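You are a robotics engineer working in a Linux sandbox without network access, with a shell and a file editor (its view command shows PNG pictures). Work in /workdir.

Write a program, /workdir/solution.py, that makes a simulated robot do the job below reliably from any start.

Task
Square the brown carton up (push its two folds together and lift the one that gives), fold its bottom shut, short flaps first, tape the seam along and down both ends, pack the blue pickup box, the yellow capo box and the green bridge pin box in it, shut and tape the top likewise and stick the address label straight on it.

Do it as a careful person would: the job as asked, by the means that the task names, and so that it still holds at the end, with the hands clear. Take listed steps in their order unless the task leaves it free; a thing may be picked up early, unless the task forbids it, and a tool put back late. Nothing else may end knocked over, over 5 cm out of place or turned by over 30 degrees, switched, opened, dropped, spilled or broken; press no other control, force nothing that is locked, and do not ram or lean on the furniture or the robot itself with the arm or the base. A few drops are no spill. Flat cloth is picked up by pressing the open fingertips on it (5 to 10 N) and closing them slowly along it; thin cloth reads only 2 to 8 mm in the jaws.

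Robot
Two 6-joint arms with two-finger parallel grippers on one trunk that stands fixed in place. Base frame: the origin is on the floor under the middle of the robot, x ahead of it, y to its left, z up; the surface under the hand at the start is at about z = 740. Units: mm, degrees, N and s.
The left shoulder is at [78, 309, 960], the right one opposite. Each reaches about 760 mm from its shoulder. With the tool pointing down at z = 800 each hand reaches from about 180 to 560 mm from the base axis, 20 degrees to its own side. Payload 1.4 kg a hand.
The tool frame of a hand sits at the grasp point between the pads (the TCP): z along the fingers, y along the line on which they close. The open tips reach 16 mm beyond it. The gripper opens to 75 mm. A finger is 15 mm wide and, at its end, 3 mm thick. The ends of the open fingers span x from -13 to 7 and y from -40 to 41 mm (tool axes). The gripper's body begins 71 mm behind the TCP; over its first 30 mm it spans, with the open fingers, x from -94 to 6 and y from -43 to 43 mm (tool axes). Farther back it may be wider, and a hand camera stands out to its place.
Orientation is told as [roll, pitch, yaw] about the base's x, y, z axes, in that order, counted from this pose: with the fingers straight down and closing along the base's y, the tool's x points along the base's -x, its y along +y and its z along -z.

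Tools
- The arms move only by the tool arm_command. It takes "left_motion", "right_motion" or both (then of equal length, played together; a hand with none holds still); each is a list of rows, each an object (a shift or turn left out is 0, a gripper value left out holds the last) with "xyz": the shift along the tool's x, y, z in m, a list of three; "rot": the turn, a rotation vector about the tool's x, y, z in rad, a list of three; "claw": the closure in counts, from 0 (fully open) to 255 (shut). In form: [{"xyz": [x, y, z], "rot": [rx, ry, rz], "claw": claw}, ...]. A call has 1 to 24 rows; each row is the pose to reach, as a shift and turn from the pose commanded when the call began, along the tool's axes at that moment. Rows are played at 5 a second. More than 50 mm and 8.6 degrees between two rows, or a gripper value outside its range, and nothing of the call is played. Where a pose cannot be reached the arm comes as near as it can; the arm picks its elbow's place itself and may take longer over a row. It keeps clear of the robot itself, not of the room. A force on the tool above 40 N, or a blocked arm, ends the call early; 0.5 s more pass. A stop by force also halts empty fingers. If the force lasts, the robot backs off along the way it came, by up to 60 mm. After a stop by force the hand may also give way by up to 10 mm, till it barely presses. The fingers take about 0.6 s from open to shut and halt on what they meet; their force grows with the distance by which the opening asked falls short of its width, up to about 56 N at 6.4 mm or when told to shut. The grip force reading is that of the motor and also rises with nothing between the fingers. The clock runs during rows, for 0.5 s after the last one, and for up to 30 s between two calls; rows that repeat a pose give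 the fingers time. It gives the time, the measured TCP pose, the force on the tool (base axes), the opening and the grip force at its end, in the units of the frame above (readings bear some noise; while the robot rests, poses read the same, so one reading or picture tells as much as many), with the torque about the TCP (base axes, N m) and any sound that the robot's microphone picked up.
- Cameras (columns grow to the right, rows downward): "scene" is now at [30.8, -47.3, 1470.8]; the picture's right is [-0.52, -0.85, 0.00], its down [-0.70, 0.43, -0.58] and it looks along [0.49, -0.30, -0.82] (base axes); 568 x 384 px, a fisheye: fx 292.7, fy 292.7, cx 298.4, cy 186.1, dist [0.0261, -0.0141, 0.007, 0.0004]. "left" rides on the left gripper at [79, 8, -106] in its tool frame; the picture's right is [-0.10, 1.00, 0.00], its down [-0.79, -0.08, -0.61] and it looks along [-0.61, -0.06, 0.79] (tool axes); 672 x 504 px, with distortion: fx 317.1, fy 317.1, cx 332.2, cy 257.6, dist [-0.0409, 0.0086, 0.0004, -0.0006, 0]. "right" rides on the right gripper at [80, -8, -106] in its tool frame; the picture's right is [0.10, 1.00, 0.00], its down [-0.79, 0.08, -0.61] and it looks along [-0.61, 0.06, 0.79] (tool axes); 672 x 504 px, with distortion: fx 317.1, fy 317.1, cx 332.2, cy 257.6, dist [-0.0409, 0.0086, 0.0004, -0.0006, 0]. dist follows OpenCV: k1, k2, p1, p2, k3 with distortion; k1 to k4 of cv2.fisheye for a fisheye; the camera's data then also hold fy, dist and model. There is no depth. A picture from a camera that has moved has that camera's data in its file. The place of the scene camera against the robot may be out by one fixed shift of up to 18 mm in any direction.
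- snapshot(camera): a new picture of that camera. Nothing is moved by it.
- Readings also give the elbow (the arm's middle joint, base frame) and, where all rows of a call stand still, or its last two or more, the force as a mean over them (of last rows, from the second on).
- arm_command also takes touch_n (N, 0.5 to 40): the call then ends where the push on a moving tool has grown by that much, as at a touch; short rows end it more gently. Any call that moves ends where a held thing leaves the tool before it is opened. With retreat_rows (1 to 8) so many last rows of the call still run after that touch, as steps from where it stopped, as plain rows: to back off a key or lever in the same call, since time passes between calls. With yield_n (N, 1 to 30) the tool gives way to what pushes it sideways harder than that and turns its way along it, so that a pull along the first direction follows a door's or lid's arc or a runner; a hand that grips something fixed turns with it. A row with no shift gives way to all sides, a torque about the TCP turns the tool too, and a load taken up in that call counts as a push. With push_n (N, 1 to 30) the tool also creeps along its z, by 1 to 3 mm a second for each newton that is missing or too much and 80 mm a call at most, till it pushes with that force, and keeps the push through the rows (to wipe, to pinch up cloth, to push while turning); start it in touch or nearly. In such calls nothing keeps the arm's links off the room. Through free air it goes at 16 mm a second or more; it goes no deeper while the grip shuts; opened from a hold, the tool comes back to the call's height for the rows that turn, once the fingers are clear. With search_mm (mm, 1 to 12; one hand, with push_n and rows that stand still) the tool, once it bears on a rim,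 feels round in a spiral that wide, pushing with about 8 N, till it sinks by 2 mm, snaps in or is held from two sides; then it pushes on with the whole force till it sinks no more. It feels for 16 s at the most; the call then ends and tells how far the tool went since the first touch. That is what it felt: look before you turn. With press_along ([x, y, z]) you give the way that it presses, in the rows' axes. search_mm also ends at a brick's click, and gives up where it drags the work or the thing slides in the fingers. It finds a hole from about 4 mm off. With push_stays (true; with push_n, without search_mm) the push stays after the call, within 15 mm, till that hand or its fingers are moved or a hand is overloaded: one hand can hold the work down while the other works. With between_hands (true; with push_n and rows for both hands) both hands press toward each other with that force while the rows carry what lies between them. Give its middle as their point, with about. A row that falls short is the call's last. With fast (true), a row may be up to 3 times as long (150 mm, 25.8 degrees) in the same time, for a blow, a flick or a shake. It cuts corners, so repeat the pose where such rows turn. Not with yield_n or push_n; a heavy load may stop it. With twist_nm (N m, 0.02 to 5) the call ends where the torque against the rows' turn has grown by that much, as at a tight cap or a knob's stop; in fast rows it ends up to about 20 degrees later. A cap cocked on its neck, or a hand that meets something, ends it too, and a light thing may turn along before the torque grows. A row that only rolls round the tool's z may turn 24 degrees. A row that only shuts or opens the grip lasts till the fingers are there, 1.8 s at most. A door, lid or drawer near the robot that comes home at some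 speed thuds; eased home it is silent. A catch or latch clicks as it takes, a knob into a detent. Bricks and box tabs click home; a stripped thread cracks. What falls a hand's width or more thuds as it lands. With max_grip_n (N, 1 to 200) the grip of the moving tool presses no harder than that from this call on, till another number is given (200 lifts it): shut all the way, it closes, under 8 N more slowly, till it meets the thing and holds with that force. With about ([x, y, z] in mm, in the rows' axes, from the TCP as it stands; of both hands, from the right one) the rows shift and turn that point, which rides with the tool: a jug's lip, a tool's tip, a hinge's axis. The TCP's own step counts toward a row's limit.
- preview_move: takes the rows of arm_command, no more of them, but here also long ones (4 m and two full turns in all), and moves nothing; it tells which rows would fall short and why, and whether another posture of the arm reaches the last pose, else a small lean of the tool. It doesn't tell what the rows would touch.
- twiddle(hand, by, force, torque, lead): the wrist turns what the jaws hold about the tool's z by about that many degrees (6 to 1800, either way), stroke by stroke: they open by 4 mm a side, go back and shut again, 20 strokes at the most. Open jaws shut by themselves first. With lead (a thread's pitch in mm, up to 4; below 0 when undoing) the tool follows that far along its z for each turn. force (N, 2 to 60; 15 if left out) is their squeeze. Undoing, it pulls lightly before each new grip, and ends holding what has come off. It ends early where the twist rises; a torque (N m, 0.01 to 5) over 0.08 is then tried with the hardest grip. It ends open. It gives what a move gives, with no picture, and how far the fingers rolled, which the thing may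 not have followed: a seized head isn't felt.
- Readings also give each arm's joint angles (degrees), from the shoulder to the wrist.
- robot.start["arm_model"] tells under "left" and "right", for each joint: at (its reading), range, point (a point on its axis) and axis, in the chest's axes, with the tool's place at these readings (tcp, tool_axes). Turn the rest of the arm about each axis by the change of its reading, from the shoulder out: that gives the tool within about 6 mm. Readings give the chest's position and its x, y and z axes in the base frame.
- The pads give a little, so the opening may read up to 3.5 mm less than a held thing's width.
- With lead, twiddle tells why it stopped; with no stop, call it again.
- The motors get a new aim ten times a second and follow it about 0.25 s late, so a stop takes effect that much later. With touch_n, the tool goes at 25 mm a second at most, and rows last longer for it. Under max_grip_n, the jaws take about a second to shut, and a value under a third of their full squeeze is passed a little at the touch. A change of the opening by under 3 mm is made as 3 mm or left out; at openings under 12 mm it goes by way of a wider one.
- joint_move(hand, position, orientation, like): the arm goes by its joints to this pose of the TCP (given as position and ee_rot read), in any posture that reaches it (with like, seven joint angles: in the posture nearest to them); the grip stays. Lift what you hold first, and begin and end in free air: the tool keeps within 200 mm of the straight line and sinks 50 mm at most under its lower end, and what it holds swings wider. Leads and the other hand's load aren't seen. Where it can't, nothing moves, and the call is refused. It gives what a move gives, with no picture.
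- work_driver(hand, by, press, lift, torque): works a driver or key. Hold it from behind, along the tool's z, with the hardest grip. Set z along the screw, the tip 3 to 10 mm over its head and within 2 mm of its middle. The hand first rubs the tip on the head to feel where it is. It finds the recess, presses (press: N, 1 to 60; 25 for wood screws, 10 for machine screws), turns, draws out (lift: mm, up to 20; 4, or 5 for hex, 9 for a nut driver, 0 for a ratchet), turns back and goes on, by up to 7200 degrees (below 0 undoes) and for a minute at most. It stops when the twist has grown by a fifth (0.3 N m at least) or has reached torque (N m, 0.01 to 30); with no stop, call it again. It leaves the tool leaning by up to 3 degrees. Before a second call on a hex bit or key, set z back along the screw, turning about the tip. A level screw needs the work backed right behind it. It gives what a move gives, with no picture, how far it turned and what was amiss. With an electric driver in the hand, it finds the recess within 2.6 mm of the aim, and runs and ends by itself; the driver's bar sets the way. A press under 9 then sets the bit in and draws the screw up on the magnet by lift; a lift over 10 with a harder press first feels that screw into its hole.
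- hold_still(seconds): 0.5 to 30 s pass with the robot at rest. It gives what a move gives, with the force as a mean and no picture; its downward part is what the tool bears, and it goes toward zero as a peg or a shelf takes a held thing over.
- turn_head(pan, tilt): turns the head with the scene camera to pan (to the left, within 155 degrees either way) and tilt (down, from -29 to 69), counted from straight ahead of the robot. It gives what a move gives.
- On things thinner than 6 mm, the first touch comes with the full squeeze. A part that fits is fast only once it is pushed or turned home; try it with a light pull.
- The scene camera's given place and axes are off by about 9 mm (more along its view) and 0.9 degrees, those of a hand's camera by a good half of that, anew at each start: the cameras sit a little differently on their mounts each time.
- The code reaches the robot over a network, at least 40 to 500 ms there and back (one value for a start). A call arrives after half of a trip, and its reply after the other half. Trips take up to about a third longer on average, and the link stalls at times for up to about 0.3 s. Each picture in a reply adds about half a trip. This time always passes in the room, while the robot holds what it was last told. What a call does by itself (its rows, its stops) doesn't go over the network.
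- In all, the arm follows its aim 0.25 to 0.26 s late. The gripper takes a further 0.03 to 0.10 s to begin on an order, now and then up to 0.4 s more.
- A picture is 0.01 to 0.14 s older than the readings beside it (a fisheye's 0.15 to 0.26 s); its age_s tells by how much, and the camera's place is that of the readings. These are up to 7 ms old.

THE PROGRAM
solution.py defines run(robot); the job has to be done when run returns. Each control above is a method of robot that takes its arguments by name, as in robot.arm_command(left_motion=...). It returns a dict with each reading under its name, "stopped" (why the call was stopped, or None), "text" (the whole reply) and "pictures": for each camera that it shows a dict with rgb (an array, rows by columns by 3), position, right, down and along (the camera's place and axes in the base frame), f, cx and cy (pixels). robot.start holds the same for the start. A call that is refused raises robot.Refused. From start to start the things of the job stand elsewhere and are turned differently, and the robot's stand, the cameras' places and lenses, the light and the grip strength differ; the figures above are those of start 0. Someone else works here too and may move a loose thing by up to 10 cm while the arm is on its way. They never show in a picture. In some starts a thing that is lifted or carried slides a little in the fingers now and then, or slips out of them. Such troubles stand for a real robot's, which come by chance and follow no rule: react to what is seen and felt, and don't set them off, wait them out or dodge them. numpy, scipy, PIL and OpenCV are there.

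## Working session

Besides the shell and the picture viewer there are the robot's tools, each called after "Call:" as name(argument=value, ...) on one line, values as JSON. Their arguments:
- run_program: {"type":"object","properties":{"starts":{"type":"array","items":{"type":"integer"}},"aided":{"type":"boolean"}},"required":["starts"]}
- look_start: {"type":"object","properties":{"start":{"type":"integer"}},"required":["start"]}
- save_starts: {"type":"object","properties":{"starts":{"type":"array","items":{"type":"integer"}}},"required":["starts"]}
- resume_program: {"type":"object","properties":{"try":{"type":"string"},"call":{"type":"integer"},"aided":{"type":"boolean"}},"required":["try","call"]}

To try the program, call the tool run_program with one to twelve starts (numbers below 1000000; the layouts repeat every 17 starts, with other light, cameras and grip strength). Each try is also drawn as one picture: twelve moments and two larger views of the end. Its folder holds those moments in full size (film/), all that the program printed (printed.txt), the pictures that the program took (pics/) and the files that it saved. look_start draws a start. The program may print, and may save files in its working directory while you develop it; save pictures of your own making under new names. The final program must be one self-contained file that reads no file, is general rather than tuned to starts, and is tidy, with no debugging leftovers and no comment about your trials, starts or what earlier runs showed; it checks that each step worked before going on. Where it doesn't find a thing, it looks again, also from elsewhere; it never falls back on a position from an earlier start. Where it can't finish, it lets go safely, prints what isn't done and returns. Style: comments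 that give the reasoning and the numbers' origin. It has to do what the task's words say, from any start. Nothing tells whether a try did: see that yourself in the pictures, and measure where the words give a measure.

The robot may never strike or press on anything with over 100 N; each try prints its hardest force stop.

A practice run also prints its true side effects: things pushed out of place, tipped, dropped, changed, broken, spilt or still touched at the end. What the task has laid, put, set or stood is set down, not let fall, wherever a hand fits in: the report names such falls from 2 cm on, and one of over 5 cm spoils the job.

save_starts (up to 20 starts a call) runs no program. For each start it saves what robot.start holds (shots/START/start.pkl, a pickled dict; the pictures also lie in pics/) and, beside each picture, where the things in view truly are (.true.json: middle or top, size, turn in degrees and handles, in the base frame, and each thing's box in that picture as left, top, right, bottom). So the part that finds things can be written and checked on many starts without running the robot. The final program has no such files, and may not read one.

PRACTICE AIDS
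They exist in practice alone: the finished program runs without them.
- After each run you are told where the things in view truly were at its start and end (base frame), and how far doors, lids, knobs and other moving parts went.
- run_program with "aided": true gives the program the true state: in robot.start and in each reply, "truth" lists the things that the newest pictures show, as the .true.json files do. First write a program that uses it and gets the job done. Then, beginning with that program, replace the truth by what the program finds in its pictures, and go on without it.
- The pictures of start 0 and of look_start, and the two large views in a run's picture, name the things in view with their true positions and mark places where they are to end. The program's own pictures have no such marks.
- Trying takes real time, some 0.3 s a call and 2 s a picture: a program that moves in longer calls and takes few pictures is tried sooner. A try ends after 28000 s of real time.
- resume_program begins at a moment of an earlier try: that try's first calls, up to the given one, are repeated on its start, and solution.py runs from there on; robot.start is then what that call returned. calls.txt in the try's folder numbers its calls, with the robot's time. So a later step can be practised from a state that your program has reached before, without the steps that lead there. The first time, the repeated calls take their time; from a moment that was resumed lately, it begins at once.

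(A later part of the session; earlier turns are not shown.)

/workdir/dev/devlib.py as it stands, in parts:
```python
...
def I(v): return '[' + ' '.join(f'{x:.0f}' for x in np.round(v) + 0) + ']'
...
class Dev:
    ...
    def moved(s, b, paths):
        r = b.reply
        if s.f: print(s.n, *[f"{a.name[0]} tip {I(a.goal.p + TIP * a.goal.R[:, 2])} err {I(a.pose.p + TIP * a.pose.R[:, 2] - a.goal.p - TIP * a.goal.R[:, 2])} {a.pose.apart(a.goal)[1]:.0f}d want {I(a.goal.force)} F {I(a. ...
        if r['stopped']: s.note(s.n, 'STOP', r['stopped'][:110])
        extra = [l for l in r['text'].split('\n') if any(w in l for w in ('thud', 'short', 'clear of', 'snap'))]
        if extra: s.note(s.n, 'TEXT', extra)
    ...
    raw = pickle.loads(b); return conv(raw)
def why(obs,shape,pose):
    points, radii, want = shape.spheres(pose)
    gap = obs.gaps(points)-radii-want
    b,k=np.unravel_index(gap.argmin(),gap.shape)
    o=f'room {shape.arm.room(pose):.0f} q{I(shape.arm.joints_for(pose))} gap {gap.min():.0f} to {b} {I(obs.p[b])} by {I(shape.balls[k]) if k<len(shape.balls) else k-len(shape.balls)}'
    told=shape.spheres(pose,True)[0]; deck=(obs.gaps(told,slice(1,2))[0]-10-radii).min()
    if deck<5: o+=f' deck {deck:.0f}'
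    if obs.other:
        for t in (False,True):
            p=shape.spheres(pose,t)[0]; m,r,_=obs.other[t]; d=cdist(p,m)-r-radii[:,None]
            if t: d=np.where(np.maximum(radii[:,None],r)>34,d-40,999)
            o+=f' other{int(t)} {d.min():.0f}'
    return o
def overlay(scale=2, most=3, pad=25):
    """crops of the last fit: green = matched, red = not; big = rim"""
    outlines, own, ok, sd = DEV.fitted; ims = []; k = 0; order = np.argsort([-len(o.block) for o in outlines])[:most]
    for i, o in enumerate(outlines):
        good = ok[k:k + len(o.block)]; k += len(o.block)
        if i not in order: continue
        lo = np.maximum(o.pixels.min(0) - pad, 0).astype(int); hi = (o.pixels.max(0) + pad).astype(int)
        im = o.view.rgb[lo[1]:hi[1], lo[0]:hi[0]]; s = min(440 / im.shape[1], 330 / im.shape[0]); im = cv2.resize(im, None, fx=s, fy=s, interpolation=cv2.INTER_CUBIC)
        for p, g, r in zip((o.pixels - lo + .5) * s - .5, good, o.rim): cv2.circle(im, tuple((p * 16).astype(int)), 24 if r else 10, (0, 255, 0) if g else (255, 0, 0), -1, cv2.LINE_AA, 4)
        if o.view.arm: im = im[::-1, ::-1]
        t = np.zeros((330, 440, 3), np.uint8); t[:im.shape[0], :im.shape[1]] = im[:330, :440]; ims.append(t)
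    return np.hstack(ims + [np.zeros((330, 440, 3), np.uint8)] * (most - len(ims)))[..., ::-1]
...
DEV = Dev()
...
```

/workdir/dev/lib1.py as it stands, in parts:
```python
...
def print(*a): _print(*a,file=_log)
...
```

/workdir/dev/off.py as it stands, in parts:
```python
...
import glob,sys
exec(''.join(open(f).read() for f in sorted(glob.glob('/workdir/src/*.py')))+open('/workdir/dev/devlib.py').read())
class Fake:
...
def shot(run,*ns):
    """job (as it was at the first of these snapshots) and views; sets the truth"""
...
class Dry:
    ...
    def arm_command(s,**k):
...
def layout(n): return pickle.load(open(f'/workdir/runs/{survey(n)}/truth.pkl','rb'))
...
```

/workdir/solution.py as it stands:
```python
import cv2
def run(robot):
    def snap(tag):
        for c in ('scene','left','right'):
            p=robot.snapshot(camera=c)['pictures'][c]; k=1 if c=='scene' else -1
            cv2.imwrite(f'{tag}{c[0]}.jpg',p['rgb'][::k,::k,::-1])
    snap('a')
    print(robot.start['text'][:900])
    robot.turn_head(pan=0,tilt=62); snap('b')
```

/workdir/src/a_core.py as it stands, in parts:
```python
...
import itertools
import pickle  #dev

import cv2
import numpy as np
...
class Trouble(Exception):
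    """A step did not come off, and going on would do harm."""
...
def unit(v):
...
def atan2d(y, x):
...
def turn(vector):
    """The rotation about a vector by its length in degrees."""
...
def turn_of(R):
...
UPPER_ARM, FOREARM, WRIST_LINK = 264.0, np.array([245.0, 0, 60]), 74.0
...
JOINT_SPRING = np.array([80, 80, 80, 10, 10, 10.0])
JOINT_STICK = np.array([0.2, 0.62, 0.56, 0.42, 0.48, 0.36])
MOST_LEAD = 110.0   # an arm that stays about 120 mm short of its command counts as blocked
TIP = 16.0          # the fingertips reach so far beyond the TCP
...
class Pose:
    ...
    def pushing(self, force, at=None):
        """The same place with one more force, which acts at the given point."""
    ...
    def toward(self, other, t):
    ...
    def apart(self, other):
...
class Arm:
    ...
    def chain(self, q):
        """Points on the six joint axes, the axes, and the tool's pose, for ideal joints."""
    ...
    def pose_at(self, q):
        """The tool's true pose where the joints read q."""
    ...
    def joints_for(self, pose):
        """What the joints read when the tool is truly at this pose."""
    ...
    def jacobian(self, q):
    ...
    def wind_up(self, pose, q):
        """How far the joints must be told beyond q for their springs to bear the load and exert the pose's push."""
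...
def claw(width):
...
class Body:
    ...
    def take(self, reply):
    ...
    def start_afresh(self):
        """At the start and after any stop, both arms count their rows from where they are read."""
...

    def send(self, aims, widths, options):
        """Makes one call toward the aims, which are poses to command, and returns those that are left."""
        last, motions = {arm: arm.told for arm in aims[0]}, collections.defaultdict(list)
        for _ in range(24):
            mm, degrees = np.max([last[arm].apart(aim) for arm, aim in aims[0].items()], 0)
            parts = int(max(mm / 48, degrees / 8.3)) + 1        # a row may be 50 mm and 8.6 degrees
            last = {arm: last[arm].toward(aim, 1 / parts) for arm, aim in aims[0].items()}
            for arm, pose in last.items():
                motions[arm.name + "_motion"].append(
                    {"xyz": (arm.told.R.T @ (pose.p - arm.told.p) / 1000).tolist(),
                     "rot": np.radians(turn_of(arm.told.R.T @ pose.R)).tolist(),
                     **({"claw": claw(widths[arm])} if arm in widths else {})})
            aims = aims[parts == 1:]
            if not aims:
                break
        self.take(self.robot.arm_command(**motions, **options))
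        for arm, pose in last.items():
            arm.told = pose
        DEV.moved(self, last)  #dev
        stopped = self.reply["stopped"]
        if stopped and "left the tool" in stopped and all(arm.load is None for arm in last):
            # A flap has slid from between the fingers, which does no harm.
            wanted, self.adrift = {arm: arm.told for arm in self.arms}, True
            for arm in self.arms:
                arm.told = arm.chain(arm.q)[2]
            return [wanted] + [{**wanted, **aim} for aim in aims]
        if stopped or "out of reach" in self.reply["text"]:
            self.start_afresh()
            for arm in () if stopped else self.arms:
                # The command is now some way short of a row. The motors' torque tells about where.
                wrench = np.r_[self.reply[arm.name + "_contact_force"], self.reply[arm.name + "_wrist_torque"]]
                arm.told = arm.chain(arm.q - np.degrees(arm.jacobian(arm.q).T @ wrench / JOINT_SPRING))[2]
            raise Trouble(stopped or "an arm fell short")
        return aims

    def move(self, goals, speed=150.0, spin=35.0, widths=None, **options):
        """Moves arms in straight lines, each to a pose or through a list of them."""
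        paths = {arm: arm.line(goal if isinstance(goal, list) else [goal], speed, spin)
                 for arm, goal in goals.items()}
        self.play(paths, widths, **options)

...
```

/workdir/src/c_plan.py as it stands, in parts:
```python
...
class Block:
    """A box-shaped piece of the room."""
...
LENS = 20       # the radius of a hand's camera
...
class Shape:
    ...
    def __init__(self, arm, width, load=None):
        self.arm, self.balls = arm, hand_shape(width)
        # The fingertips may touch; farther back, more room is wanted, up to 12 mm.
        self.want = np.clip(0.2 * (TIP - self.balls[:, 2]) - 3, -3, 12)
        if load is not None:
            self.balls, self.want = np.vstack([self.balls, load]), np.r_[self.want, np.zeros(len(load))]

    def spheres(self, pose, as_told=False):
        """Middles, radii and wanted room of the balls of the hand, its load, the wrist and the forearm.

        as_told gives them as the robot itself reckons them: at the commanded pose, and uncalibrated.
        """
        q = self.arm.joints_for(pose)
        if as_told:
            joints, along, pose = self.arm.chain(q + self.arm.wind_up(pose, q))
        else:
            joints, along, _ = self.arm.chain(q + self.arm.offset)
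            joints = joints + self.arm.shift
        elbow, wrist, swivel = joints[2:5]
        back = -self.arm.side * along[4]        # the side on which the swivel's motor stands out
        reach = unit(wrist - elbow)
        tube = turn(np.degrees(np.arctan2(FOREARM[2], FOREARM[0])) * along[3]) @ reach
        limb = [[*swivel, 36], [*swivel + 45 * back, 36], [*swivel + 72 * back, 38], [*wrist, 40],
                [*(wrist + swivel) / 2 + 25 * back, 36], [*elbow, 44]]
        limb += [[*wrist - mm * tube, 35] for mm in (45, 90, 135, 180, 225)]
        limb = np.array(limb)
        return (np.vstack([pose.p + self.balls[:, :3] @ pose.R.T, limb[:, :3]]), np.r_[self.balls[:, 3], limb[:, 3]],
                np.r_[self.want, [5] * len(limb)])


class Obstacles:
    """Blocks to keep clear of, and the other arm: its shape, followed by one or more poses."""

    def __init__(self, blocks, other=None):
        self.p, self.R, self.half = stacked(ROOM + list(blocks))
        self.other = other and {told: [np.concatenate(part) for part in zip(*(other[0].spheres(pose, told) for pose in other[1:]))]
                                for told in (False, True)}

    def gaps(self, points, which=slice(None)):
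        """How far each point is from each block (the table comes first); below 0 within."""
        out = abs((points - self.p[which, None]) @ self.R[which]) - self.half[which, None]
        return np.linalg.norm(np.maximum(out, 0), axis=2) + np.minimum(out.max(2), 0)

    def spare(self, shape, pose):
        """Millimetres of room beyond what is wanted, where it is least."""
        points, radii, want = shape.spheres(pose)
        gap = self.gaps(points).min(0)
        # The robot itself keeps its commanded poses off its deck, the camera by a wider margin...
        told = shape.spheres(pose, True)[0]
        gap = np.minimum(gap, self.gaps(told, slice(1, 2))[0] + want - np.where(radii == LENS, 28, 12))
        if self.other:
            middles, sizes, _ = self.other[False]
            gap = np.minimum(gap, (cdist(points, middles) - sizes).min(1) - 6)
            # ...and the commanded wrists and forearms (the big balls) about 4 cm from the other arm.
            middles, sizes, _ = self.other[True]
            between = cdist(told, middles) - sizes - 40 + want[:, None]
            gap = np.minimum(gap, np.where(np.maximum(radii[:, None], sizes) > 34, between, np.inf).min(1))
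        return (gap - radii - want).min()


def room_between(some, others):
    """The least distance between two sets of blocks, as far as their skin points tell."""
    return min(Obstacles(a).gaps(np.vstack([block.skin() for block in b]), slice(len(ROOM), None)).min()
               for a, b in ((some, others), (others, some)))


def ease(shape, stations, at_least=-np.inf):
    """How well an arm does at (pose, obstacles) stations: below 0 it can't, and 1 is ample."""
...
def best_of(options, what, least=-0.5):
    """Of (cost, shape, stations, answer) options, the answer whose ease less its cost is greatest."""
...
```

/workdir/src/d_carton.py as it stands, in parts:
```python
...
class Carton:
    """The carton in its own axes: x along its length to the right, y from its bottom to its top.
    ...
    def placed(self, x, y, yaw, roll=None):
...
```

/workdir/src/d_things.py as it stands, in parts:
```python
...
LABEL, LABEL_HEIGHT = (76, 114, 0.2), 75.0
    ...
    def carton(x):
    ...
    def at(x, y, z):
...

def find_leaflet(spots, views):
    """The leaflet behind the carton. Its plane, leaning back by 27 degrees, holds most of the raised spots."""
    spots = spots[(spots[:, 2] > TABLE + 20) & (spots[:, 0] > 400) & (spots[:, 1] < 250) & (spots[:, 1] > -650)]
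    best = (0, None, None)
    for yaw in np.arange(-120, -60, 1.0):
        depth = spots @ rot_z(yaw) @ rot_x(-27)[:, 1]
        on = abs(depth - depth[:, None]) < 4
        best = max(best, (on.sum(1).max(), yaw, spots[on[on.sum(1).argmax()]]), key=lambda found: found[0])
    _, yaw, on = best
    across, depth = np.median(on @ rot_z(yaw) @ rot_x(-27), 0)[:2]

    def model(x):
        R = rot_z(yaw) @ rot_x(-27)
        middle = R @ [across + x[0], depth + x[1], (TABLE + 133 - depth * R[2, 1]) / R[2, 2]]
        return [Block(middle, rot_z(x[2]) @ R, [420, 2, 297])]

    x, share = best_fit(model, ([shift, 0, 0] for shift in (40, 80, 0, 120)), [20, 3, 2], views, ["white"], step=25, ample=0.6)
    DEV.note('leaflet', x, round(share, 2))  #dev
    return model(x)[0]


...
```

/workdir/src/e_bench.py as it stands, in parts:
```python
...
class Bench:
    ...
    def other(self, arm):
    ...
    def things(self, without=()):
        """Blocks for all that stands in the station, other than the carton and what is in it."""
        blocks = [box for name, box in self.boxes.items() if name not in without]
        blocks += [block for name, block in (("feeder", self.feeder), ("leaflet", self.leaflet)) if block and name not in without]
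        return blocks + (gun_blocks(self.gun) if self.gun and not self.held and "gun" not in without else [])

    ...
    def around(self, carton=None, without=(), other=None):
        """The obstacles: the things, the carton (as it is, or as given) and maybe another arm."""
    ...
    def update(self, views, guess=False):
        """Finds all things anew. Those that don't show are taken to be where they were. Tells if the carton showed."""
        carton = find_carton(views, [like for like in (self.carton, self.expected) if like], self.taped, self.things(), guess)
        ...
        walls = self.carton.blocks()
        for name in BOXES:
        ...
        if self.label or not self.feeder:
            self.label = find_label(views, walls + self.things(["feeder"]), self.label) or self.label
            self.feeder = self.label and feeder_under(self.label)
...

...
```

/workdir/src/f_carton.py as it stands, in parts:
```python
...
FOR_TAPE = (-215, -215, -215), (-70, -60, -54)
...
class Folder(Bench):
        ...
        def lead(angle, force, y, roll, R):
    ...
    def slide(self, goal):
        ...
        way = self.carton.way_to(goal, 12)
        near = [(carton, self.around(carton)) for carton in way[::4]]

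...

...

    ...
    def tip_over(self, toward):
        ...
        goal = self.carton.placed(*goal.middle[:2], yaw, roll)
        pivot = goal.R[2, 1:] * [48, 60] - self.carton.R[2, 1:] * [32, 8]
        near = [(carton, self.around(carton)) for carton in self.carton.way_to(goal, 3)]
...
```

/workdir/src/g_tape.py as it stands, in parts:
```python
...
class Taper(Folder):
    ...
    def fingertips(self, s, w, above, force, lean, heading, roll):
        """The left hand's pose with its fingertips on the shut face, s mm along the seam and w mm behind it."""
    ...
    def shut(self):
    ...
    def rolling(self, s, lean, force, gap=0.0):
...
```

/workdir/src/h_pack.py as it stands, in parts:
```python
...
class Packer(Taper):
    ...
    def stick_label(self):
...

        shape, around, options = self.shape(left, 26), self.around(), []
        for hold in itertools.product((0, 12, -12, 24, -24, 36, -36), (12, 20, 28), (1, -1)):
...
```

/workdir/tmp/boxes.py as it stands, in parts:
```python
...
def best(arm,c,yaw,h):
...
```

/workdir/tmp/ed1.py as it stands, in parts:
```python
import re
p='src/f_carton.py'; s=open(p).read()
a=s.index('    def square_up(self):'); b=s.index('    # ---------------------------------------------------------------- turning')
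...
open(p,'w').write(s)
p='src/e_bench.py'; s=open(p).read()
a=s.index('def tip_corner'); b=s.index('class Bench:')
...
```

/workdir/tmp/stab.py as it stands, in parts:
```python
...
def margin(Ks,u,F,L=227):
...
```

View /workdir/tmp/m.png

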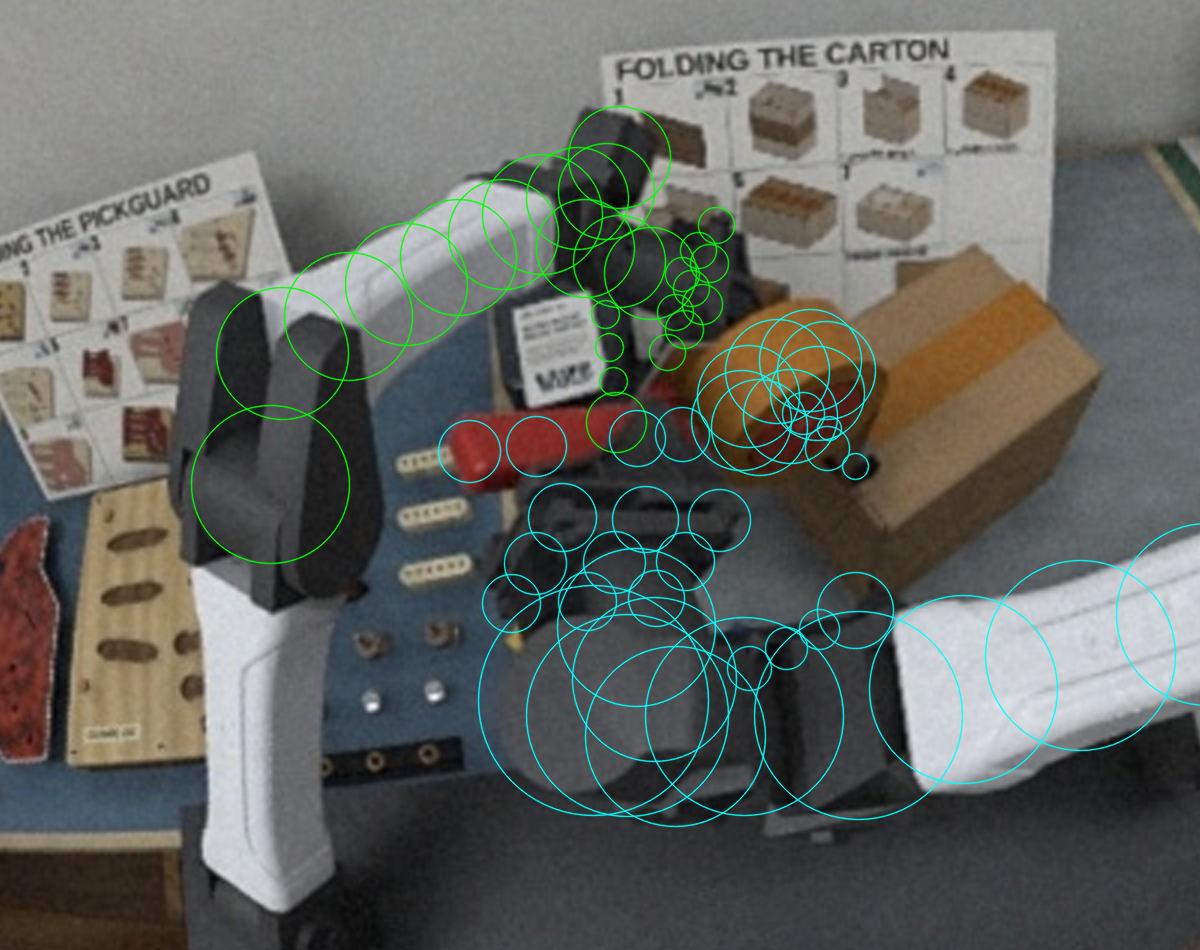

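```bash
cd /workdir && awk '$1>=424' runs/095_start1/trace.txt | cut -c1-200; awk '/pack the blue/{f=1} f' runs/095_start1/log.txt | head -8 | cut -c1-250; cat > tmp/a.py <<'E'
from off import *
for n in range(17):
    t={x['name']:x for x in layout(n)} if isinstance(layout(n),list) else layout(n)
    print(n,*[f"{k.split()[0][:5]} {I(t[k]['centre'][:2])} {t[k]['yaw']:.0f}" for k in (*BOXES,'address label','brown carton','red tape gun') if k in t],sep=' | ')
E
dev/py tmp/a.py; cat tmp/dry.py; cat dev/dryall.sh
```

```text
425 l tip [90 560 934] err [-1 -3 -1] 1d want [0 0 0] F [0 0 1] w0 |
426 r tip [218 59 819] err [-2 2 1] 0d want [0 0 0] F [0 0 -1] w75 |
429 r tip [216 60 820] err [-1 2 1] 0d want [0 0 0] F [0 0 -1] w75 |
430 r tip [216 60 820] err [-1 2 1] 0d want [0 0 0] F [0 0 -1] w75 |
431 r tip [216 60 820] err [-1 -2 -1] 1d want [0 0 0] F [0 0 0] w75 |
432 r tip [216 60 820] err [0 2 0] 0d want [0 0 0] F [0 0 0] w75 |
433 r tip [216 60 820] err [1 0 -1] 0d want [0 0 0] F [0 0 0] w75 |
434 r tip [216 60 765] err [0 -2 43] 0d want [0 0 0] F [2 2 -18] w75 |
435 l tip [89 557 932] err [0 -2 -1] 1d want [0 0 0] F [0 0 1] w0 | r tip [216 57 808] err [0 0 0] 0d want [0 0 0] F [0 0 0] w75 |
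436 l tip [89 555 931] err [-6 -5 1] 2d want [0 0 0] F [1 1 -1] w0 | r tip [216 57 808] err [0 0 0] 0d want [0 0 0] F [0 0 0] w75 |
437 l tip [83 551 932] err [0 0 0] 0d want [0 0 0] F [0 0 0] w0 | r tip [217 57 808] err [0 0 0] 0d want [0 0 0] F [0 0 0] w75 |
438 l tip [83 551 932] err [-1 0 0] 0d want [0 0 0] F [0 0 0] w0 | r tip [217 57 808] err [0 0 0] 0d want [0 0 0] F [0 0 0] w75 |
== 424 pack the blue pickup box #1 (637 s)
choose pack the blue pickup box -0.09 [3, 1, 4] station 0/6 room 41 q[68 46 86 47 91 -20] gap -4 to 1 [20 0 790] by [7 62 -62 0] deck 0
route left 0.0 17 [13 13] 
route right 0.0 18 [13. -8.] [126, 118, 111, 100, 90, 81, 71, 60, 49, 37, 20, 20, 38, 56, 55, 58, 27, -7]
box blue pickup box [100.  52.  36.] [216.3  55.6  88.1   2.2] 0.79
   428 blue pickup box  err [-1 1 2]
434 TEXT ["right hand out of reach, approached as far as the arm can: row 2 (row 2: the arm would meet the robot's body; short by 11.0 mm and 0.0 degrees)"]
434 TROUBLE an arm fell short
0 | blue [301 97] 33 | yello [437 114] 108 | green [465 1] -165 | addre [571 99] -75 | brown [316 -141] -73 | red [489 -566] -5
1 | blue [223 50] -92 | yello [308 50] -89 | green [411 80] -6 | addre [528 50] -90 | brown [370 -212] -93 | red [357 -556] 2
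2 | blue [367 196] -94 | yello [480 97] -87 | green [575 79] -49 | addre [700 174] -105 | brown [414 -90] -88 | red [508 -407] -3
3 | blue [238 213] -95 | yello [369 104] -88 | green [474 131] 139 | addre [580 146] -96 | brown [345 -100] -76 | red [342 -463] 5
4 | blue [379 268] -40 | yello [353 153] -171 | green [542 133] -126 | addre [647 233] -104 | brown [376 -22] -88
5 | blue [277 197] -77 | yello [381 208] -127 | green [529 238] 121 | addre [626 160] -79 | brown [351 -13] -79 | red [492 -485] -1
6 | blue [381 182] 156 | yello [551 184] -86 | green [416 75] -168 | addre [628 100] -90 | brown [501 -102] -91 | red [457 -506] 2
7 | blue [392 131] -91 | yello [533 129] 176 | green [631 43] 80 | addre [728 50] -90 | brown [533 -175] -90 | red [557 -556] 2
8 | blue [277 -5] -31 | yello [439 60] 36 | green [404 -56] -5 | addre [569 25] -92 | brown [323 -242] -78 | red [340 -636] -8
9 | blue [211 -10] 137 | yello [297 115] -56 | green [393 60] -94 | addre [541 80] -86 | brown [299 -197] -92 | red [394 -573] 5
10 | blue [406 75] -62 | yello [536 53] 124 | green [639 43] 71 | addre [728 29] -95 | brown [533 -158] -113 | red [535 -572] 16
11 | blue [261 81] 111 | yello [411 72] 136 | green [453 190] 128 | addre [584 97] -85 | brown [386 -157] -86 | red [420 -524] 2
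12 | blue [359 181] -84 | yello [439 126] -92 | green [531 121] 115 | addre [653 152] -55 | brown [431 -73] -81 | red [511 -441] 19
13 | blue [358 119] 36 | yello [583 -3] -87 | green [501 22] -139 | addre [693 100] -56 | brown [409 -154] -91 | red [484 -532] 8
14 | blue [295 3] -89 | yello [406 24] 98 | green [549 9] 3 | addre [658 91] -104 | brown [361 -184] -90 | red [492 -595] 11
15 | blue [350 36] -111 | yello [468 64] 122 | green [558 87] -106 | addre [715 47] -61 | brown [468 -122] -87 | red [508 -540] 18
16 | blue [288 241] 101 | yello [369 109] 133 | green [414 230] -61 | addre [660 143] -98 | brown [455 -85] -79 | red [454 -417] 9
# dry run of the whole job on layouts; draws tmp/plan{n}.png
from off import *
def draw(im,blocks,col,th=1):
    for b in blocks:
        P=b.skin()[:,:2]; cv2.polylines(im,[cv2.convexHull(np.c_[(400-P[:,1])*.36,(820-P[:,0])*.36].astype(np.int32))],True,col,th,cv2.LINE_AA)
for n in map(int,sys.argv[1:]):
    job=make_dry(loads(open(f'/workdir/tmp/job{n}.pkl','rb').read())['job'])
    f=open(f'/workdir/tmp/dry{n}.txt','w',buffering=1); DEV.note=lambda *a:print(*a,file=f)
    t0=DEV.t0=time.time(); DEV.states={}; im=np.full((260,430,3),255,np.uint8); cv2.putText(im,str(n),(4,250),0,.7,(0,0,0),2)
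    draw(im,job.things()+job.neighbours()[:2]+[Block([job.front+280,job.border-408,0],np.eye(3),[560,816,1])],(0,0,0)); draw(im,job.carton.blocks(),(190,190,190))
    def step(j,name):
        DEV.note(f'== {name} #{j.tries[name]} ({time.time()-t0:.0f} s) {brief(j.carton,False)}')
        col=next((c for k,c in (('fold the left b',(0,160,0)),('fold the back',(255,0,0)),('tape the',(0,0,255)),('stand',(0,160,255))) if name.startswith(k)),None)
        if col: draw(im,[j.carton.wall(s) for s in Carton.SIDES],col)
        if 'tape the' in name: draw(im,gun_blocks(j.gun),(200,0,200))
        if j.tries[name]>2: raise SystemExit
    DEV.step=step
    try: r=job.work()
    except SystemExit: r='stuck'
    except Exception: r='crash'; DEV.note(traceback.format_exc())
    DEV.note('END',r,job.body.robot.rows); print(n,r,round(time.time()-t0),job.body.robot.rows,flush=True); cv2.imwrite(f'/workdir/tmp/plan{n}.png',im)
export OMP_NUM_THREADS=1 OPENBLAS_NUM_THREADS=1; cd /workdir
(timeout 570 dev/py tmp/dry.py 0 1 2 3 4 5 6 7 16 > tmp/d0.txt 2>&1 & timeout 570 dev/py tmp/dry.py 8 9 10 11 12 13 14 15 > tmp/d1.txt 2>&1; wait); cat tmp/d0.txt tmp/d1.txt | grep -v letting | paste -s -d,
for n in $(seq 0 16); do grep -B1 TROUBLE tmp/dry$n.txt | grep -v '^--' | head -2 | sed "s/^/$n: /" | cut -c1-200; done
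```

```bash
cd /workdir && cat > tmp/a.py <<'E'
from off import *
import re
for s in (0,1,3,7,8,9,10,12):
    log=open(f'/workdir/runs/095_start{s}/log.txt').read()
    for m in re.finditer(r'choose hold the flaps shut \S+ (\d+).*?\n\s+(\d+) close.*?\n(.*?)\n== ',log,re.S):
        lean,n=int(m[1]),int(m[2]); job,_=shot(f'095_start{s}',n); a=job.left
        sh=re.search(r'shut l err \[(.*?)\]',m[3]); st=re.search(r'(\d+) STOP',m[3])
        p=job.fingertips(60,0,0,14,lean,0,0); q=a.joints_for(p); w=a.wind_up(p,q); J=a.jacobian(q)
        err=np.array(sh[1].split(),float) if sh else np.zeros(3)
        told=a.pose_at(q+w+JOINT_STICK*np.sign(w))
        raw=1000*np.linalg.norm(J[:3]@(J.T@np.r_[p.force,p.moment]/JOINT_SPRING))
        print(s,n,lean,I(job.carton.middle),'raw',round(raw),'lead',round(a.lead(p)),'told-goal',I(told.p-p.p),'lag',round(np.linalg.norm(told.p-p.p-err)),'deg',round(told.apart(p)[1]),'w',I(w),'STOP' if st else '', st and int(st[1])-n)
E
dev/py tmp/a.py
cat > solution.py <<'E'
import numpy as np
def run(robot):
    def say(tag,r):
        print(tag, r['right_position'], r['left_position'], r['stopped'], [l for l in r['text'].split('\n') if ':' not in l[:24] or 'reach' in l])
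    say('start',robot.start)
    r=robot.arm_command(right_motion=[{'xyz':[0,0,.011*k]} for k in range(1,6)],left_motion=[{'xyz':[0,0,-.011*k]} for k in range(1,6)]); say('down',r)
    r=robot.arm_command(right_motion=[{'xyz':[0,0,0]}]*2,left_motion=[{'xyz':[0,0,0]}]*2); say('zero',r)
    r=robot.arm_command(right_motion=[{'xyz':[0,0,-.03]}]*2); say('up30',r)
    r=robot.arm_command(right_motion=[{'xyz':[0,0,.048]},{'xyz':[0,0,.01]},{'xyz':[0,0,0]}]); say('dip',r)
    r=robot.preview_move(right_motion=[{'xyz':[0,0,.02*k]} for k in range(1,5)]); print(r['text'][:600])
E
```

```text
0 305 42 [421 -213 866] raw 110 lead 108 told-goal [-40 58 -94] lag 111 deg 21 w [0 5 4 10 1 0]  None
0 763 42 [417 -213 792] raw 113 lead 108 told-goal [-45 65 -89] lag 113 deg 20 w [0 5 4 10 1 0] STOP 26
0 840 42 [418 -213 791] raw 114 lead 108 told-goal [-46 65 -89] lag 104 deg 20 w [0 5 4 10 1 0]  None
1 313 42 [408 -213 865] raw 117 lead 106 told-goal [-39 59 -91] lag 108 deg 21 w [0 5 4 10 1 0]  None
3 291 42 [421 -214 865] raw 111 lead 108 told-goal [-39 59 -95] lag 112 deg 21 w [0 5 4 10 1 0] STOP 15
3 362 42 [423 -215 865] raw 111 lead 108 told-goal [-39 59 -95] lag 103 deg 21 w [0 5 4 10 1 0]  None
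3 864 42 [422 -213 792] raw 115 lead 108 told-goal [-44 66 -89] lag 119 deg 20 w [0 5 3 10 1 0] STOP 6
3 920 42 [425 -219 791] raw 116 lead 108 told-goal [-43 65 -90] lag 113 deg 20 w [0 5 3 10 1 0] STOP 23
3 989 42 [425 -219 791] raw 116 lead 108 told-goal [-43 65 -90] lag 105 deg 20 w [0 5 3 10 1 0]  None
7 338 46 [484 -214 866] raw 126 lead 108 told-goal [-43 51 -99] lag 113 deg 20 w [0 5 3 10 0 0] STOP 15
7 405 46 [484 -214 866] raw 127 lead 108 told-goal [-43 51 -99] lag 108 deg 20 w [0 5 3 10 0 0] STOP 37
7 498 46 [493 -214 865] raw 127 lead 108 told-goal [-43 50 -100] lag 108 deg 20 w [0 5 3 10 0 0] STOP 38
8 302 42 [389 -213 867] raw 118 lead 105 told-goal [-38 61 -90] lag 107 deg 21 w [0 5 4 11 1 0]  None
8 730 42 [396 -213 793] raw 122 lead 106 told-goal [-43 67 -85] lag 106 deg 20 w [0 5 3 10 1 0]  None
10 277 46 [484 -213 867] raw 121 lead 109 told-goal [-41 52 -100] lag 120 deg 20 w [0 5 4 10 1 0] STOP 10
10 342 46 [485 -214 867] raw 121 lead 109 told-goal [-41 51 -100] lag 120 deg 20 w [0 5 4 10 1 0] STOP 5
10 396 46 [485 -213 867] raw 121 lead 109 told-goal [-41 51 -100] lag 120 deg 20 w [0 5 4 10 1 0] STOP 9
10 460 42 [482 -193 866] raw 109 lead 108 told-goal [-42 52 -98] lag 113 deg 20 w [0 6 4 9 2 0] STOP 24
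12 286 42 [421 -214 866] raw 119 lead 105 told-goal [-39 59 -91] lag 108 deg 21 w [0 5 4 10 1 0]  None
12 748 42 [421 -215 793] raw 123 lead 106 told-goal [-44 65 -87] lag 110 deg 20 w [0 5 3 10 1 0]  None
```

Call:
resume_program(try="095_start1", call=433, aided=true)

```text
start 1: the program ran to its end; ended at 852 s after 5 calls; force stops 0; side effects: none; picture: runs/097_start1/film.png
truly, at the start (base frame, mm): blue pickup box middle [223.0, 50.0, 758.0], turned -92.0 degrees; brown carton inside top [325.0, -210.0, 818.0], turned -93.0 degrees; yellow capo box middle [308.0, 50.0, 754.0], turned -89.0 degrees; green bridge pin box middle [411.0, 80.0, 753.0], turned -6.0 degrees; address label middle [528.0, 50.0, 815.0], turned -90.0 degrees; new potentiometer middle [313.0, 367.0, 758.0], turned -90.0 degrees; chrome dome knob middle [260.0, 360.0, 749.0], turned -90.0 degrees; knurled brass nut middle [206.0, 350.0, 756.0], turned -90.0 degrees; bare single coil middle [372.0, 345.0, 749.0], turned -90.0 degrees; new potentiometer middle [313.0, 299.0, 758.0], turned -90.0 degrees; chrome dome knob middle [260.0, 300.0, 749.0], turned -90.0 degrees; knurled brass nut middle [206.0, 300.0, 756.0], turned -90.0 degrees; brown carton front bottom flap middle [281.0, -207.0, 742.0], turned to 0.0 degrees (shut 90.0, open 0.0); brown carton left bottom flap middle [287.0, -172.0, 748.0], turned to 0.0 degrees (shut 90.0, open 0.0); brown carton left wall middle [372.0, -177.0, 748.0], turned to 2.0 degrees (shut 90.0, open 0.0); nut rail middle [206.0, 300.0, 747.0], turned -90.0 degrees
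truly, at the end (base frame, mm): brown carton middle [485.0, -214.0, 792.0], turned -80.0 degrees; blue pickup box middle [223.0, 50.0, 758.0], turned -92.0 degrees; yellow capo box middle [308.0, 50.0, 754.0], turned -89.0 degrees; green bridge pin box middle [411.0, 80.0, 753.0], turned -6.0 degrees; address label middle [528.0, 50.0, 815.0], turned -90.0 degrees; chrome dome knob middle [260.0, 240.0, 749.0], turned -90.0 degrees; knurled brass nut middle [206.0, 250.0, 756.0], turned -90.0 degrees; new potentiometer middle [313.0, 231.0, 758.0], turned -90.0 degrees; cream coil cover middle [372.0, 230.0, 749.0], turned -90.0 degrees; brown carton left wall middle [391.0, -119.0, 792.0], turned to 87.4 degrees (shut 90.0, open 0.0); knurled brass nut middle [206.0, 300.0, 756.0], turned -90.0 degrees; brown carton left top flap middle [391.0, -120.0, 877.0], turned to 1.3 degrees (shut 90.0, open 0.0); nut rail middle [206.0, 300.0, 747.0], turned -90.0 degrees; chrome dome knob middle [260.0, 300.0, 749.0], turned -90.0 degrees; new potentiometer middle [313.0, 299.0, 758.0], turned -90.0 degrees; cream coil cover middle [430.0, 230.0, 749.0], turned -90.0 degrees
truly, parts that move: brown carton front bottom flap turns from 90 (shut) to 0 (open) degrees: 0 at the start, -2.6 to 90.3 on the way, 90.2 at the end; brown carton left bottom flap turns from 90 (shut) to 0 (open) degrees: 0 at the start, 0 to 165.9 on the way, 89.9 at the end; brown carton left wall turns from 90 (shut) to 0 (open) degrees: 2 at the start, 2 to 135 on the way, 87.4 at the end; brown carton back bottom flap turns from 90 (shut) to 0 (open) degrees: 0 at the start, -14.9 to 90.3 on the way, 90 at the end; brown carton back wall turns from 90 (shut) to 0 (open) degrees: 178 at the start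, 45 to 178 on the way, 92.6 at the end; brown carton left top flap turns from 90 (shut) to 0 (open) degrees: 0 at the start, 0 to 1.3 on the way, 1.3 at the end; brown carton front top flap turns from 90 (shut) to 0 (open) degrees: 0 at the start, -4.6 to 4.1 on the way, 1 at the end; brown carton back top flap turns from 90 (shut) to 0 (open) degrees: 0 at the start, -0.4 to 4.3 on the way, 1.1 at the end
start [220.4, 59.1, 836.8] [94.8, 552.0, 947.5] None ["right joints allow a turn about the tool's z of: [140.0, -20.0]"]
down [221.5, 62.0, 826.2] [94.8, 549.8, 975.5] None ["right hand out of reach, approached as far as the arm can: row 3 (row 3: the arm would meet the robot's body; short by 12.0 mm and 0.0 degrees)", "left joints allow a turn about the tool's z of: [120.0, -120.0]", "right joints allow a turn about the tool's z of: [140.0, 0.0]"]
zero [221.5, 61.9, 826.1] [94.7, 549.4, 975.7] None ["left joints allow a turn about the tool's z of: [120.0, -120.0]", "right joints allow a turn about the tool's z of: [140.0, 0.0]"]
up30 [218.5, 53.1, 838.4] [94.7, 549.5, 975.7] None ["right joints allow a turn about the tool's z of: [140.0, -100.0]"]
dip [222.5, 63.0, 828.1] [94.7, 549.5, 975.8] None ["right hand out of reach, approached as far as the arm can: row 1 (row 1: the arm would meet the robot's body; short by 18.0 mm and 0.0 degrees)", "right joints allow a turn about the tool's z of: [140.0, 0.0]"]
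right hand would fall short: row 1, 2, 3, 4 (row 1: the arm would meet the robot's body; short by 20.0 mm and 0.0 degrees; no clear posture reaches the last pose from here; it does with the tool turned by [-11.0, -10.0, 0.0] degrees about the base axes)
```

```bash
cd /workdir
python3 - <<'E'
import re
def sub(f,a,b,n=1):
    s=open(f'/workdir/src/{f}').read(); assert s.count(a)>=1,(f,a); assert n==0 or s.count(a)==n,(f,a,s.count(a)); open(f'/workdir/src/{f}','w').write(s.replace(a,b))
open('/workdir/dev/ed.py','w').write('''def sub(f,a,b,n=1):
    s=open(f'/workdir/src/{f}').read(); assert s.count(a)>=1,(f,a); assert n==0 or s.count(a)==n,(f,a,s.count(a)); open(f'/workdir/src/{f}','w').write(s.replace(a,b))
def between(f,a,b,new):
    s=open(f'/workdir/src/{f}').read(); assert s.count(a)==1,(f,a,s.count(a)); i=s.index(a); j=s.index(b,i) if b else len(s); open(f'/workdir/src/{f}','w').write(s[:i]+new+s[j:])
''')
exec(open('/workdir/dev/ed.py').read())
sub('a_core.py','import pickle  #dev\n','import pickle  #dev\nimport re\n')
sub('a_core.py','MOST_LEAD = 110.0   # an arm that stays about 120 mm short of its command counts as blocked','MOST_LEAD = 96.0    # an arm that stays about 113 mm short of its command counts as blocked; friction adds 10')
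between('a_core.py','    def send(self, aims','    def move(self, goals','''    def send(self, aims, widths, options):
        """Makes one call toward the aims, which are poses to command, and returns those that are left."""
        rows = [{arm: arm.told for arm in aims[0]}]
        while aims and len(rows) <= 24:
            mm, degrees = np.max([rows[-1][arm].apart(aim) for arm, aim in aims[0].items()], 0)
            parts = int(max(mm / 48, degrees / 8.3)) + 1        # a row may be 50 mm and 8.6 degrees
            rows.append({arm: rows[-1][arm].toward(aim, 1 / parts) for arm, aim in aims[0].items()})
            aims = aims[parts == 1:]
        motions = {arm.name + "_motion": [{"xyz": (start.R.T @ (row[arm].p - start.p) / 1000).tolist(),
                                           "rot": np.radians(turn_of(start.R.T @ row[arm].R)).tolist(),
                                           **({"claw": claw(widths[arm])} if arm in widths else {})} for row in rows[1:]]
                   for arm, start in rows[0].items()}
        self.take(self.robot.arm_command(**motions, **options))
        stopped = self.reply["stopped"]
        short = {hand: (int(row), float(mm), float(degrees)) for hand, row, mm, degrees in re.findall(
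            r"(\\w+) hand out of reach.*?\\(row (\\d+):.*?short by ([\\d.]+) mm and ([\\d.]+)", self.reply["text"])}
        last = min((row for row, *_ in short.values()), default=len(rows) - 1)     # a row that falls short ends the call
        for arm, pose in rows[last].items():
            before, (_, *lacking) = rows[last - 1][arm], short.get(arm.name, (0, 0, 0))
            arm.told = pose.toward(before, min(1, max(lacking / np.maximum(pose.apart(before), 1))))
        DEV.moved(self, rows[0])  #dev
        if stopped and "left the tool" in stopped and all(arm.load is None for arm in rows[0]):
            # A flap has slid from between the fingers, which does no harm.
            wanted, self.adrift = {arm: arm.told for arm in self.arms}, True
            for arm in self.arms:
                arm.told = arm.chain(arm.q)[2]
            return [wanted] + [{**wanted, **aim} for aim in aims]
        if stopped or short:
            told = [arm.told for arm in self.arms]
            self.start_afresh()
            if not stopped:
                self.left.told, self.right.told = told
            raise Trouble(stopped or "an arm fell short")
        return aims

''')
between('c_plan.py','    def spheres(self','class Obstacles','''    def spheres(self, pose, as_told=False):
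        """Middles and radii of the balls of the hand, its load, the wrist and the forearm, and their room to the other arm.

        as_told gives them as the robot itself reckons them: at the commanded pose, and uncalibrated. It keeps
        its wrists and forearms 4 cm from the other arm. A true forearm is that much wider than its tube, too.
        """
        q = self.arm.joints_for(pose)
        if as_told:
            joints, along, pose = self.arm.chain(q + self.arm.wind_up(pose, q))
        else:
            joints, along, _ = self.arm.chain(q + self.arm.offset)
            joints = joints + self.arm.shift
        elbow, wrist, swivel = joints[2:5]
        back = -self.arm.side * along[4]        # the side on which the swivel's motor stands out
        tube = turn(atan2d(FOREARM[2], FOREARM[0]) * along[3]) @ unit(wrist - elbow)
        limb = np.array([[*swivel, 36], [*swivel + 45 * back, 36], [*swivel + 72 * back, 38], [*wrist, 40],
                         [*(wrist + swivel) / 2 + 25 * back, 36], [*wrist - 45 * tube, 35],
                         *([*wrist - mm * tube, 35] for mm in (90, 135, 180, 225)), [*elbow, 44]])
        return (np.vstack([pose.p + self.balls[:, :3] @ pose.R.T, limb[:, :3]]), np.r_[self.balls[:, 3], limb[:, 3]],
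                np.repeat((-np.inf, 40, 40) if as_told else (6, 6, 48), (len(self.balls), 6, 5)))


''')
between('c_plan.py','    def spare(self, shape','def room_between','''    def spare(self, shape, pose):
        """Millimetres of room beyond what is wanted, where it is least."""
        def to_other(points, radii, room, as_told):
            if not self.other:
                return np.inf
            middles, sizes, its_room = self.other[as_told]
            return (cdist(points, middles) - sizes - np.maximum(room[:, None], its_room)).min(1) - radii

        true, told = shape.spheres(pose), shape.spheres(pose, True)
        gap = np.minimum(self.gaps(true[0]).min(0) - true[1], to_other(*true, False)) - shape.want
        # The robot itself keeps its commanded poses off its deck, the camera by a wider margin. As it
        # breaks off a move that comes nearer, a lack of that room counts threefold.
        deck = (self.gaps(told[0], slice(1, 2))[0] - told[1] - np.where(told[1] == LENS, 28, 13)).min()
        return min(gap.min(), deck, 3 * deck, np.min(to_other(*told, True)))


''')
sub('c_plan.py','''            self.balls, self.want = np.vstack([self.balls, load]), np.r_[self.want, np.zeros(len(load))]
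''','''            self.balls, self.want = np.vstack([self.balls, load]), np.r_[self.want, np.zeros(len(load))]
        self.want = np.r_[self.want, [5] * 11]      # for the wrist and the forearm
''')
# label as an obstacle
sub('e_bench.py','''        blocks = [box for name, box in self.boxes.items() if name not in without]
        blocks += [block for name, block in (("feeder", self.feeder), ("leaflet", self.leaflet)) if block and name not in without]
''','''        named = {**self.boxes, "feeder": self.feeder, "leaflet": self.leaflet, "label": self.label and round_label(self.label)}
        blocks = [block for name, block in named.items() if block and name not in without]
''')
sub('e_bench.py','self.things(["feeder"])','self.things(["feeder", "label"])')
sub('d_things.py','''def find_leaflet(''','''def round_label(label):
    """A block round the label's free end, which sticks to whatever brushes it."""
    return Block(label.at(y=-40, z=-15), label.R, [LABEL[0] + 24, 60, 50])


def find_leaflet(''')
sub('h_pack.py','shape, around, options = self.shape(left, 26), self.around(), []','shape, around, options = self.shape(left, 26), self.around(without=["label"]), []')
sub('f_carton.py','- self.carton.R[2, 1:] * [32, 8]','- self.carton.R[2, 1:] * [14, 8]')
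sub('f_carton.py','near = [(carton, self.around(carton)) for carton in way[::4]]','near = [(carton, self.around(carton)) for carton in way[::2]]')
s=open('/workdir/dev/devlib.py').read()
s=s.replace("('thud', 'short', 'clear of', 'snap')","('thud', 'short', 'clear of', 'snap', 'leant')")
s=s.replace("w{a.width:.0f} |\"","w{a.width:.0f} lag{a.told.apart(a.chain(a.q)[2])[0]:.0f} |\"")
i=s.index('def why('); j=s.index('def overlay')
s=s[:i]+'''def why(obs,shape,pose):
    points, radii, room = shape.spheres(pose)
    gap = obs.gaps(points)-radii-shape.want
    b,k=np.unravel_index(gap.argmin(),gap.shape)
    o=f'room {shape.arm.room(pose):.0f} q{I(shape.arm.joints_for(pose))} gap {gap.min():.0f} to {b} {I(obs.p[b])} by {I(shape.balls[k]) if k<len(shape.balls) else k-len(shape.balls)}'
    told=shape.spheres(pose,True)[0]; deck=(obs.gaps(told,slice(1,2))[0]-np.where(radii==LENS,28,13)-radii).min()
    if deck<5: o+=f' deck {deck:.0f}'
    if obs.other:
        for t in (False,True):
            p,_,room=shape.spheres(pose,t); m,r,its=obs.other[t]; d=cdist(p,m)-r-radii[:,None]-np.maximum(room[:,None],its)
            o+=f' other{int(t)} {d.min():.0f}'
    return o
'''+s[j:]
open('/workdir/dev/devlib.py','w').write(s)
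E
cat > tmp/a.py <<'E'
from off import *
job,_=shot('095_start9',315); job.boxes={}; job.label=job.feeder=None; job.leaflet=Block([900,-200,873],np.eye(3),[10,10,10])
left,right=job.left,job.right
top, edge = LONG / 2 + CARD - 10, LONG / 2 + CARD + np.pi / 2 * ROLLER; wall, foot = edge + 12, edge + LEG
base=job.shut()
DEV.chose=lambda *a:None
for roll in (270,90):
  for x in (355,380,420,480):
    out=[]
    for y,dyaw in ((-215,0),(-215,-6),(-215,6),(-245,0),(-245,6),(-185,0)):
        yaw=np.interp(x,(350,410,470),FOR_TAPE[1])+dyaw
        c=Carton(base.p,base.R,90,{k:(90 if k[1]==-1 or roll==90 else 0) for k in base.flaps}); job.carton=c.placed(x,y,yaw,roll)
        last=[job.rolling(s,49,f) for s,f in ((top,0),(wall,6),(foot,6))]
        shape,behind=job.shape(left,0),job.around(other=(job.shape(right),*last))
        try:
            how=best_of([(abs(h[0]-50)/300+h[1]/200+h[2]/100+abs(h[3]+30)/300+abs(h[4])/600,shape,[(job.fingertips(*h[:2],a,f,*h[2:]),behind) for a,f in ((0,13),(30,0))],h) for h in itertools.product((50,85,15),(32,45,58),(46,54,62,75),range(-70,-9,15),range(-90,46,45))],'x',-9)
            e=ease(shape,DEV.best[1])
        except Unreachable: how,e=None,-9
        er=ease(job.shape(right),[(p,Obstacles([])) for p in last+[job.rolling(-foot,-5,0,50),job.rolling(-foot,-5,6),job.rolling(foot+5,33,5)]])
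        out.append(f'{y} {yaw:.0f}: {e:.1f}/{er:.1f} {how}')
    print(roll,x,*out,sep=' | ',flush=True)
for x in (360,420,485):
  for roll in (270,90):
    job.carton=base.placed(x,-215,np.interp(x,(350,410,470),FOR_TAPE[1]),roll); o=[]
    if roll==90: job.carton=job.carton.moved(job.carton.middle*[1,1,0]+792*Z,job.carton.R)
    for lean in (42,46):
      for b in (0,1.5,2.5):
        p=job.fingertips(60,0,0,14,lean,0,0); p=p.pushing(-b*job.carton.way,p.p+TIP*p.R[:,2]); J=left.jacobian(left.joints_for(p)); o.append(round(1000*np.linalg.norm(J[:3]@(J.T@np.r_[p.force,p.moment]/JOINT_SPRING))))
    print(x,roll,o)
E
time dev/py tmp/a.py
```

```text
270 | 355 | -215 -69: -0.4/1.0 (85, 58, 75, -40, -45) | -215 -75: -4.7/1.0 (85, 58, 75, -40, -45) | -215 -63: 1.0/-0.7 (85, 45, 62, -55, 0) | -245 -69: 0.3/1.0 (85, 58, 75, -40, -45) | -245 -63: 1.0/0.1 (50, 58, 62, -40, -45) | -185 -69: -1.5/1.0 (85, 58, 75, -40, -45)
270 | 380 | -215 -65: 0.6/1.0 (85, 58, 75, -40, -45) | -215 -71: -3.3/1.0 (85, 58, 75, -40, -90) | -215 -59: 1.0/1.0 (50, 45, 62, -40, -45) | -245 -65: 1.0/1.0 (85, 58, 75, -55, 0) | -245 -59: 1.0/1.0 (50, 45, 54, -40, -45) | -185 -65: -0.1/1.0 (85, 58, 75, -40, -45)
270 | 420 | -215 -59: 1.0/1.0 (85, 58, 54, -40, -90) | -215 -65: -0.9/1.0 (85, 58, 75, -40, -90) | -215 -53: 1.0/1.0 (50, 45, 54, -40, -45) | -245 -59: 1.0/1.0 (85, 58, 54, -40, -45) | -245 -53: 1.0/1.0 (50, 45, 54, -40, -45) | -185 -59: 1.0/1.0 (85, 58, 62, -40, -90)
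270 | 480 | -215 -54: 1.0/1.0 (85, 58, 54, -40, -90) | -215 -60: -0.0/1.0 (85, 58, 75, -40, -90) | -215 -48: 1.0/1.0 (50, 45, 54, -40, -45) | -245 -54: 1.0/1.0 (85, 58, 62, -40, 0) | -245 -48: 1.0/1.0 (50, 32, 62, -40, -45) | -185 -54: 1.0/1.0 (85, 58, 62, -40, -45)
90 | 355 | -215 -69: 0.6/-7.0 (85, 58, 62, -40, -45) | -215 -75: -2.6/-1.5 (85, 58, 75, -40, 0) | -215 -63: 1.0/-10.7 (85, 45, 46, -40, -45) | -245 -69: 1.0/-7.6 (85, 58, 62, -40, -45) | -245 -63: 1.0/-11.1 (50, 45, 62, -55, 0) | -185 -69: 0.5/-6.3 (85, 58, 62, -40, -45)
90 | 380 | -215 -65: 1.0/-0.8 (85, 58, 54, -40, -90) | -215 -71: -0.9/1.0 (85, 58, 75, -40, -45) | -215 -59: 1.0/-5.2 (50, 58, 46, -40, -45) | -245 -65: 1.0/-1.4 (85, 45, 62, -40, -45) | -245 -59: 1.0/-5.8 (50, 58, 46, -40, -45) | -185 -65: 1.0/-0.2 (85, 58, 62, -40, -45)
90 | 420 | -215 -59: 1.0/1.0 (50, 58, 62, -40, -45) | -215 -65: 0.6/1.0 (85, 58, 75, -40, -45) | -215 -53: 1.0/1.0 (50, 45, 46, -40, -45) | -245 -59: 1.0/1.0 (50, 45, 62, -40, -45) | -245 -53: 1.0/0.6 (50, 45, 46, -40, -45) | -185 -59: 1.0/1.0 (85, 58, 54, -40, -45)
90 | 480 | -215 -54: 1.0/1.0 (50, 58, 62, -40, -45) | -215 -60: 0.6/1.0 (85, 58, 75, -40, -45) | -215 -48: 1.0/1.0 (50, 45, 46, -40, -45) | -245 -54: 1.0/1.0 (50, 45, 62, -40, -45) | -245 -48: 1.0/0.6 (50, 45, 54, -40, -45) | -185 -54: 1.0/1.0 (85, 58, 54, -40, -45)
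360 270 [117, 108, 102, 125, 115, 109]
360 90 [121, 110, 103, 127, 116, 109]
420 270 [123, 114, 108, 131, 122, 116]
420 90 [127, 116, 109, 134, 123, 116]
485 270 [129, 121, 115, 138, 129, 123]
485 90 [134, 124, 117, 142, 131, 124]
real	0m28.383s
user	0m27.081s
sys	0m0.206s
```

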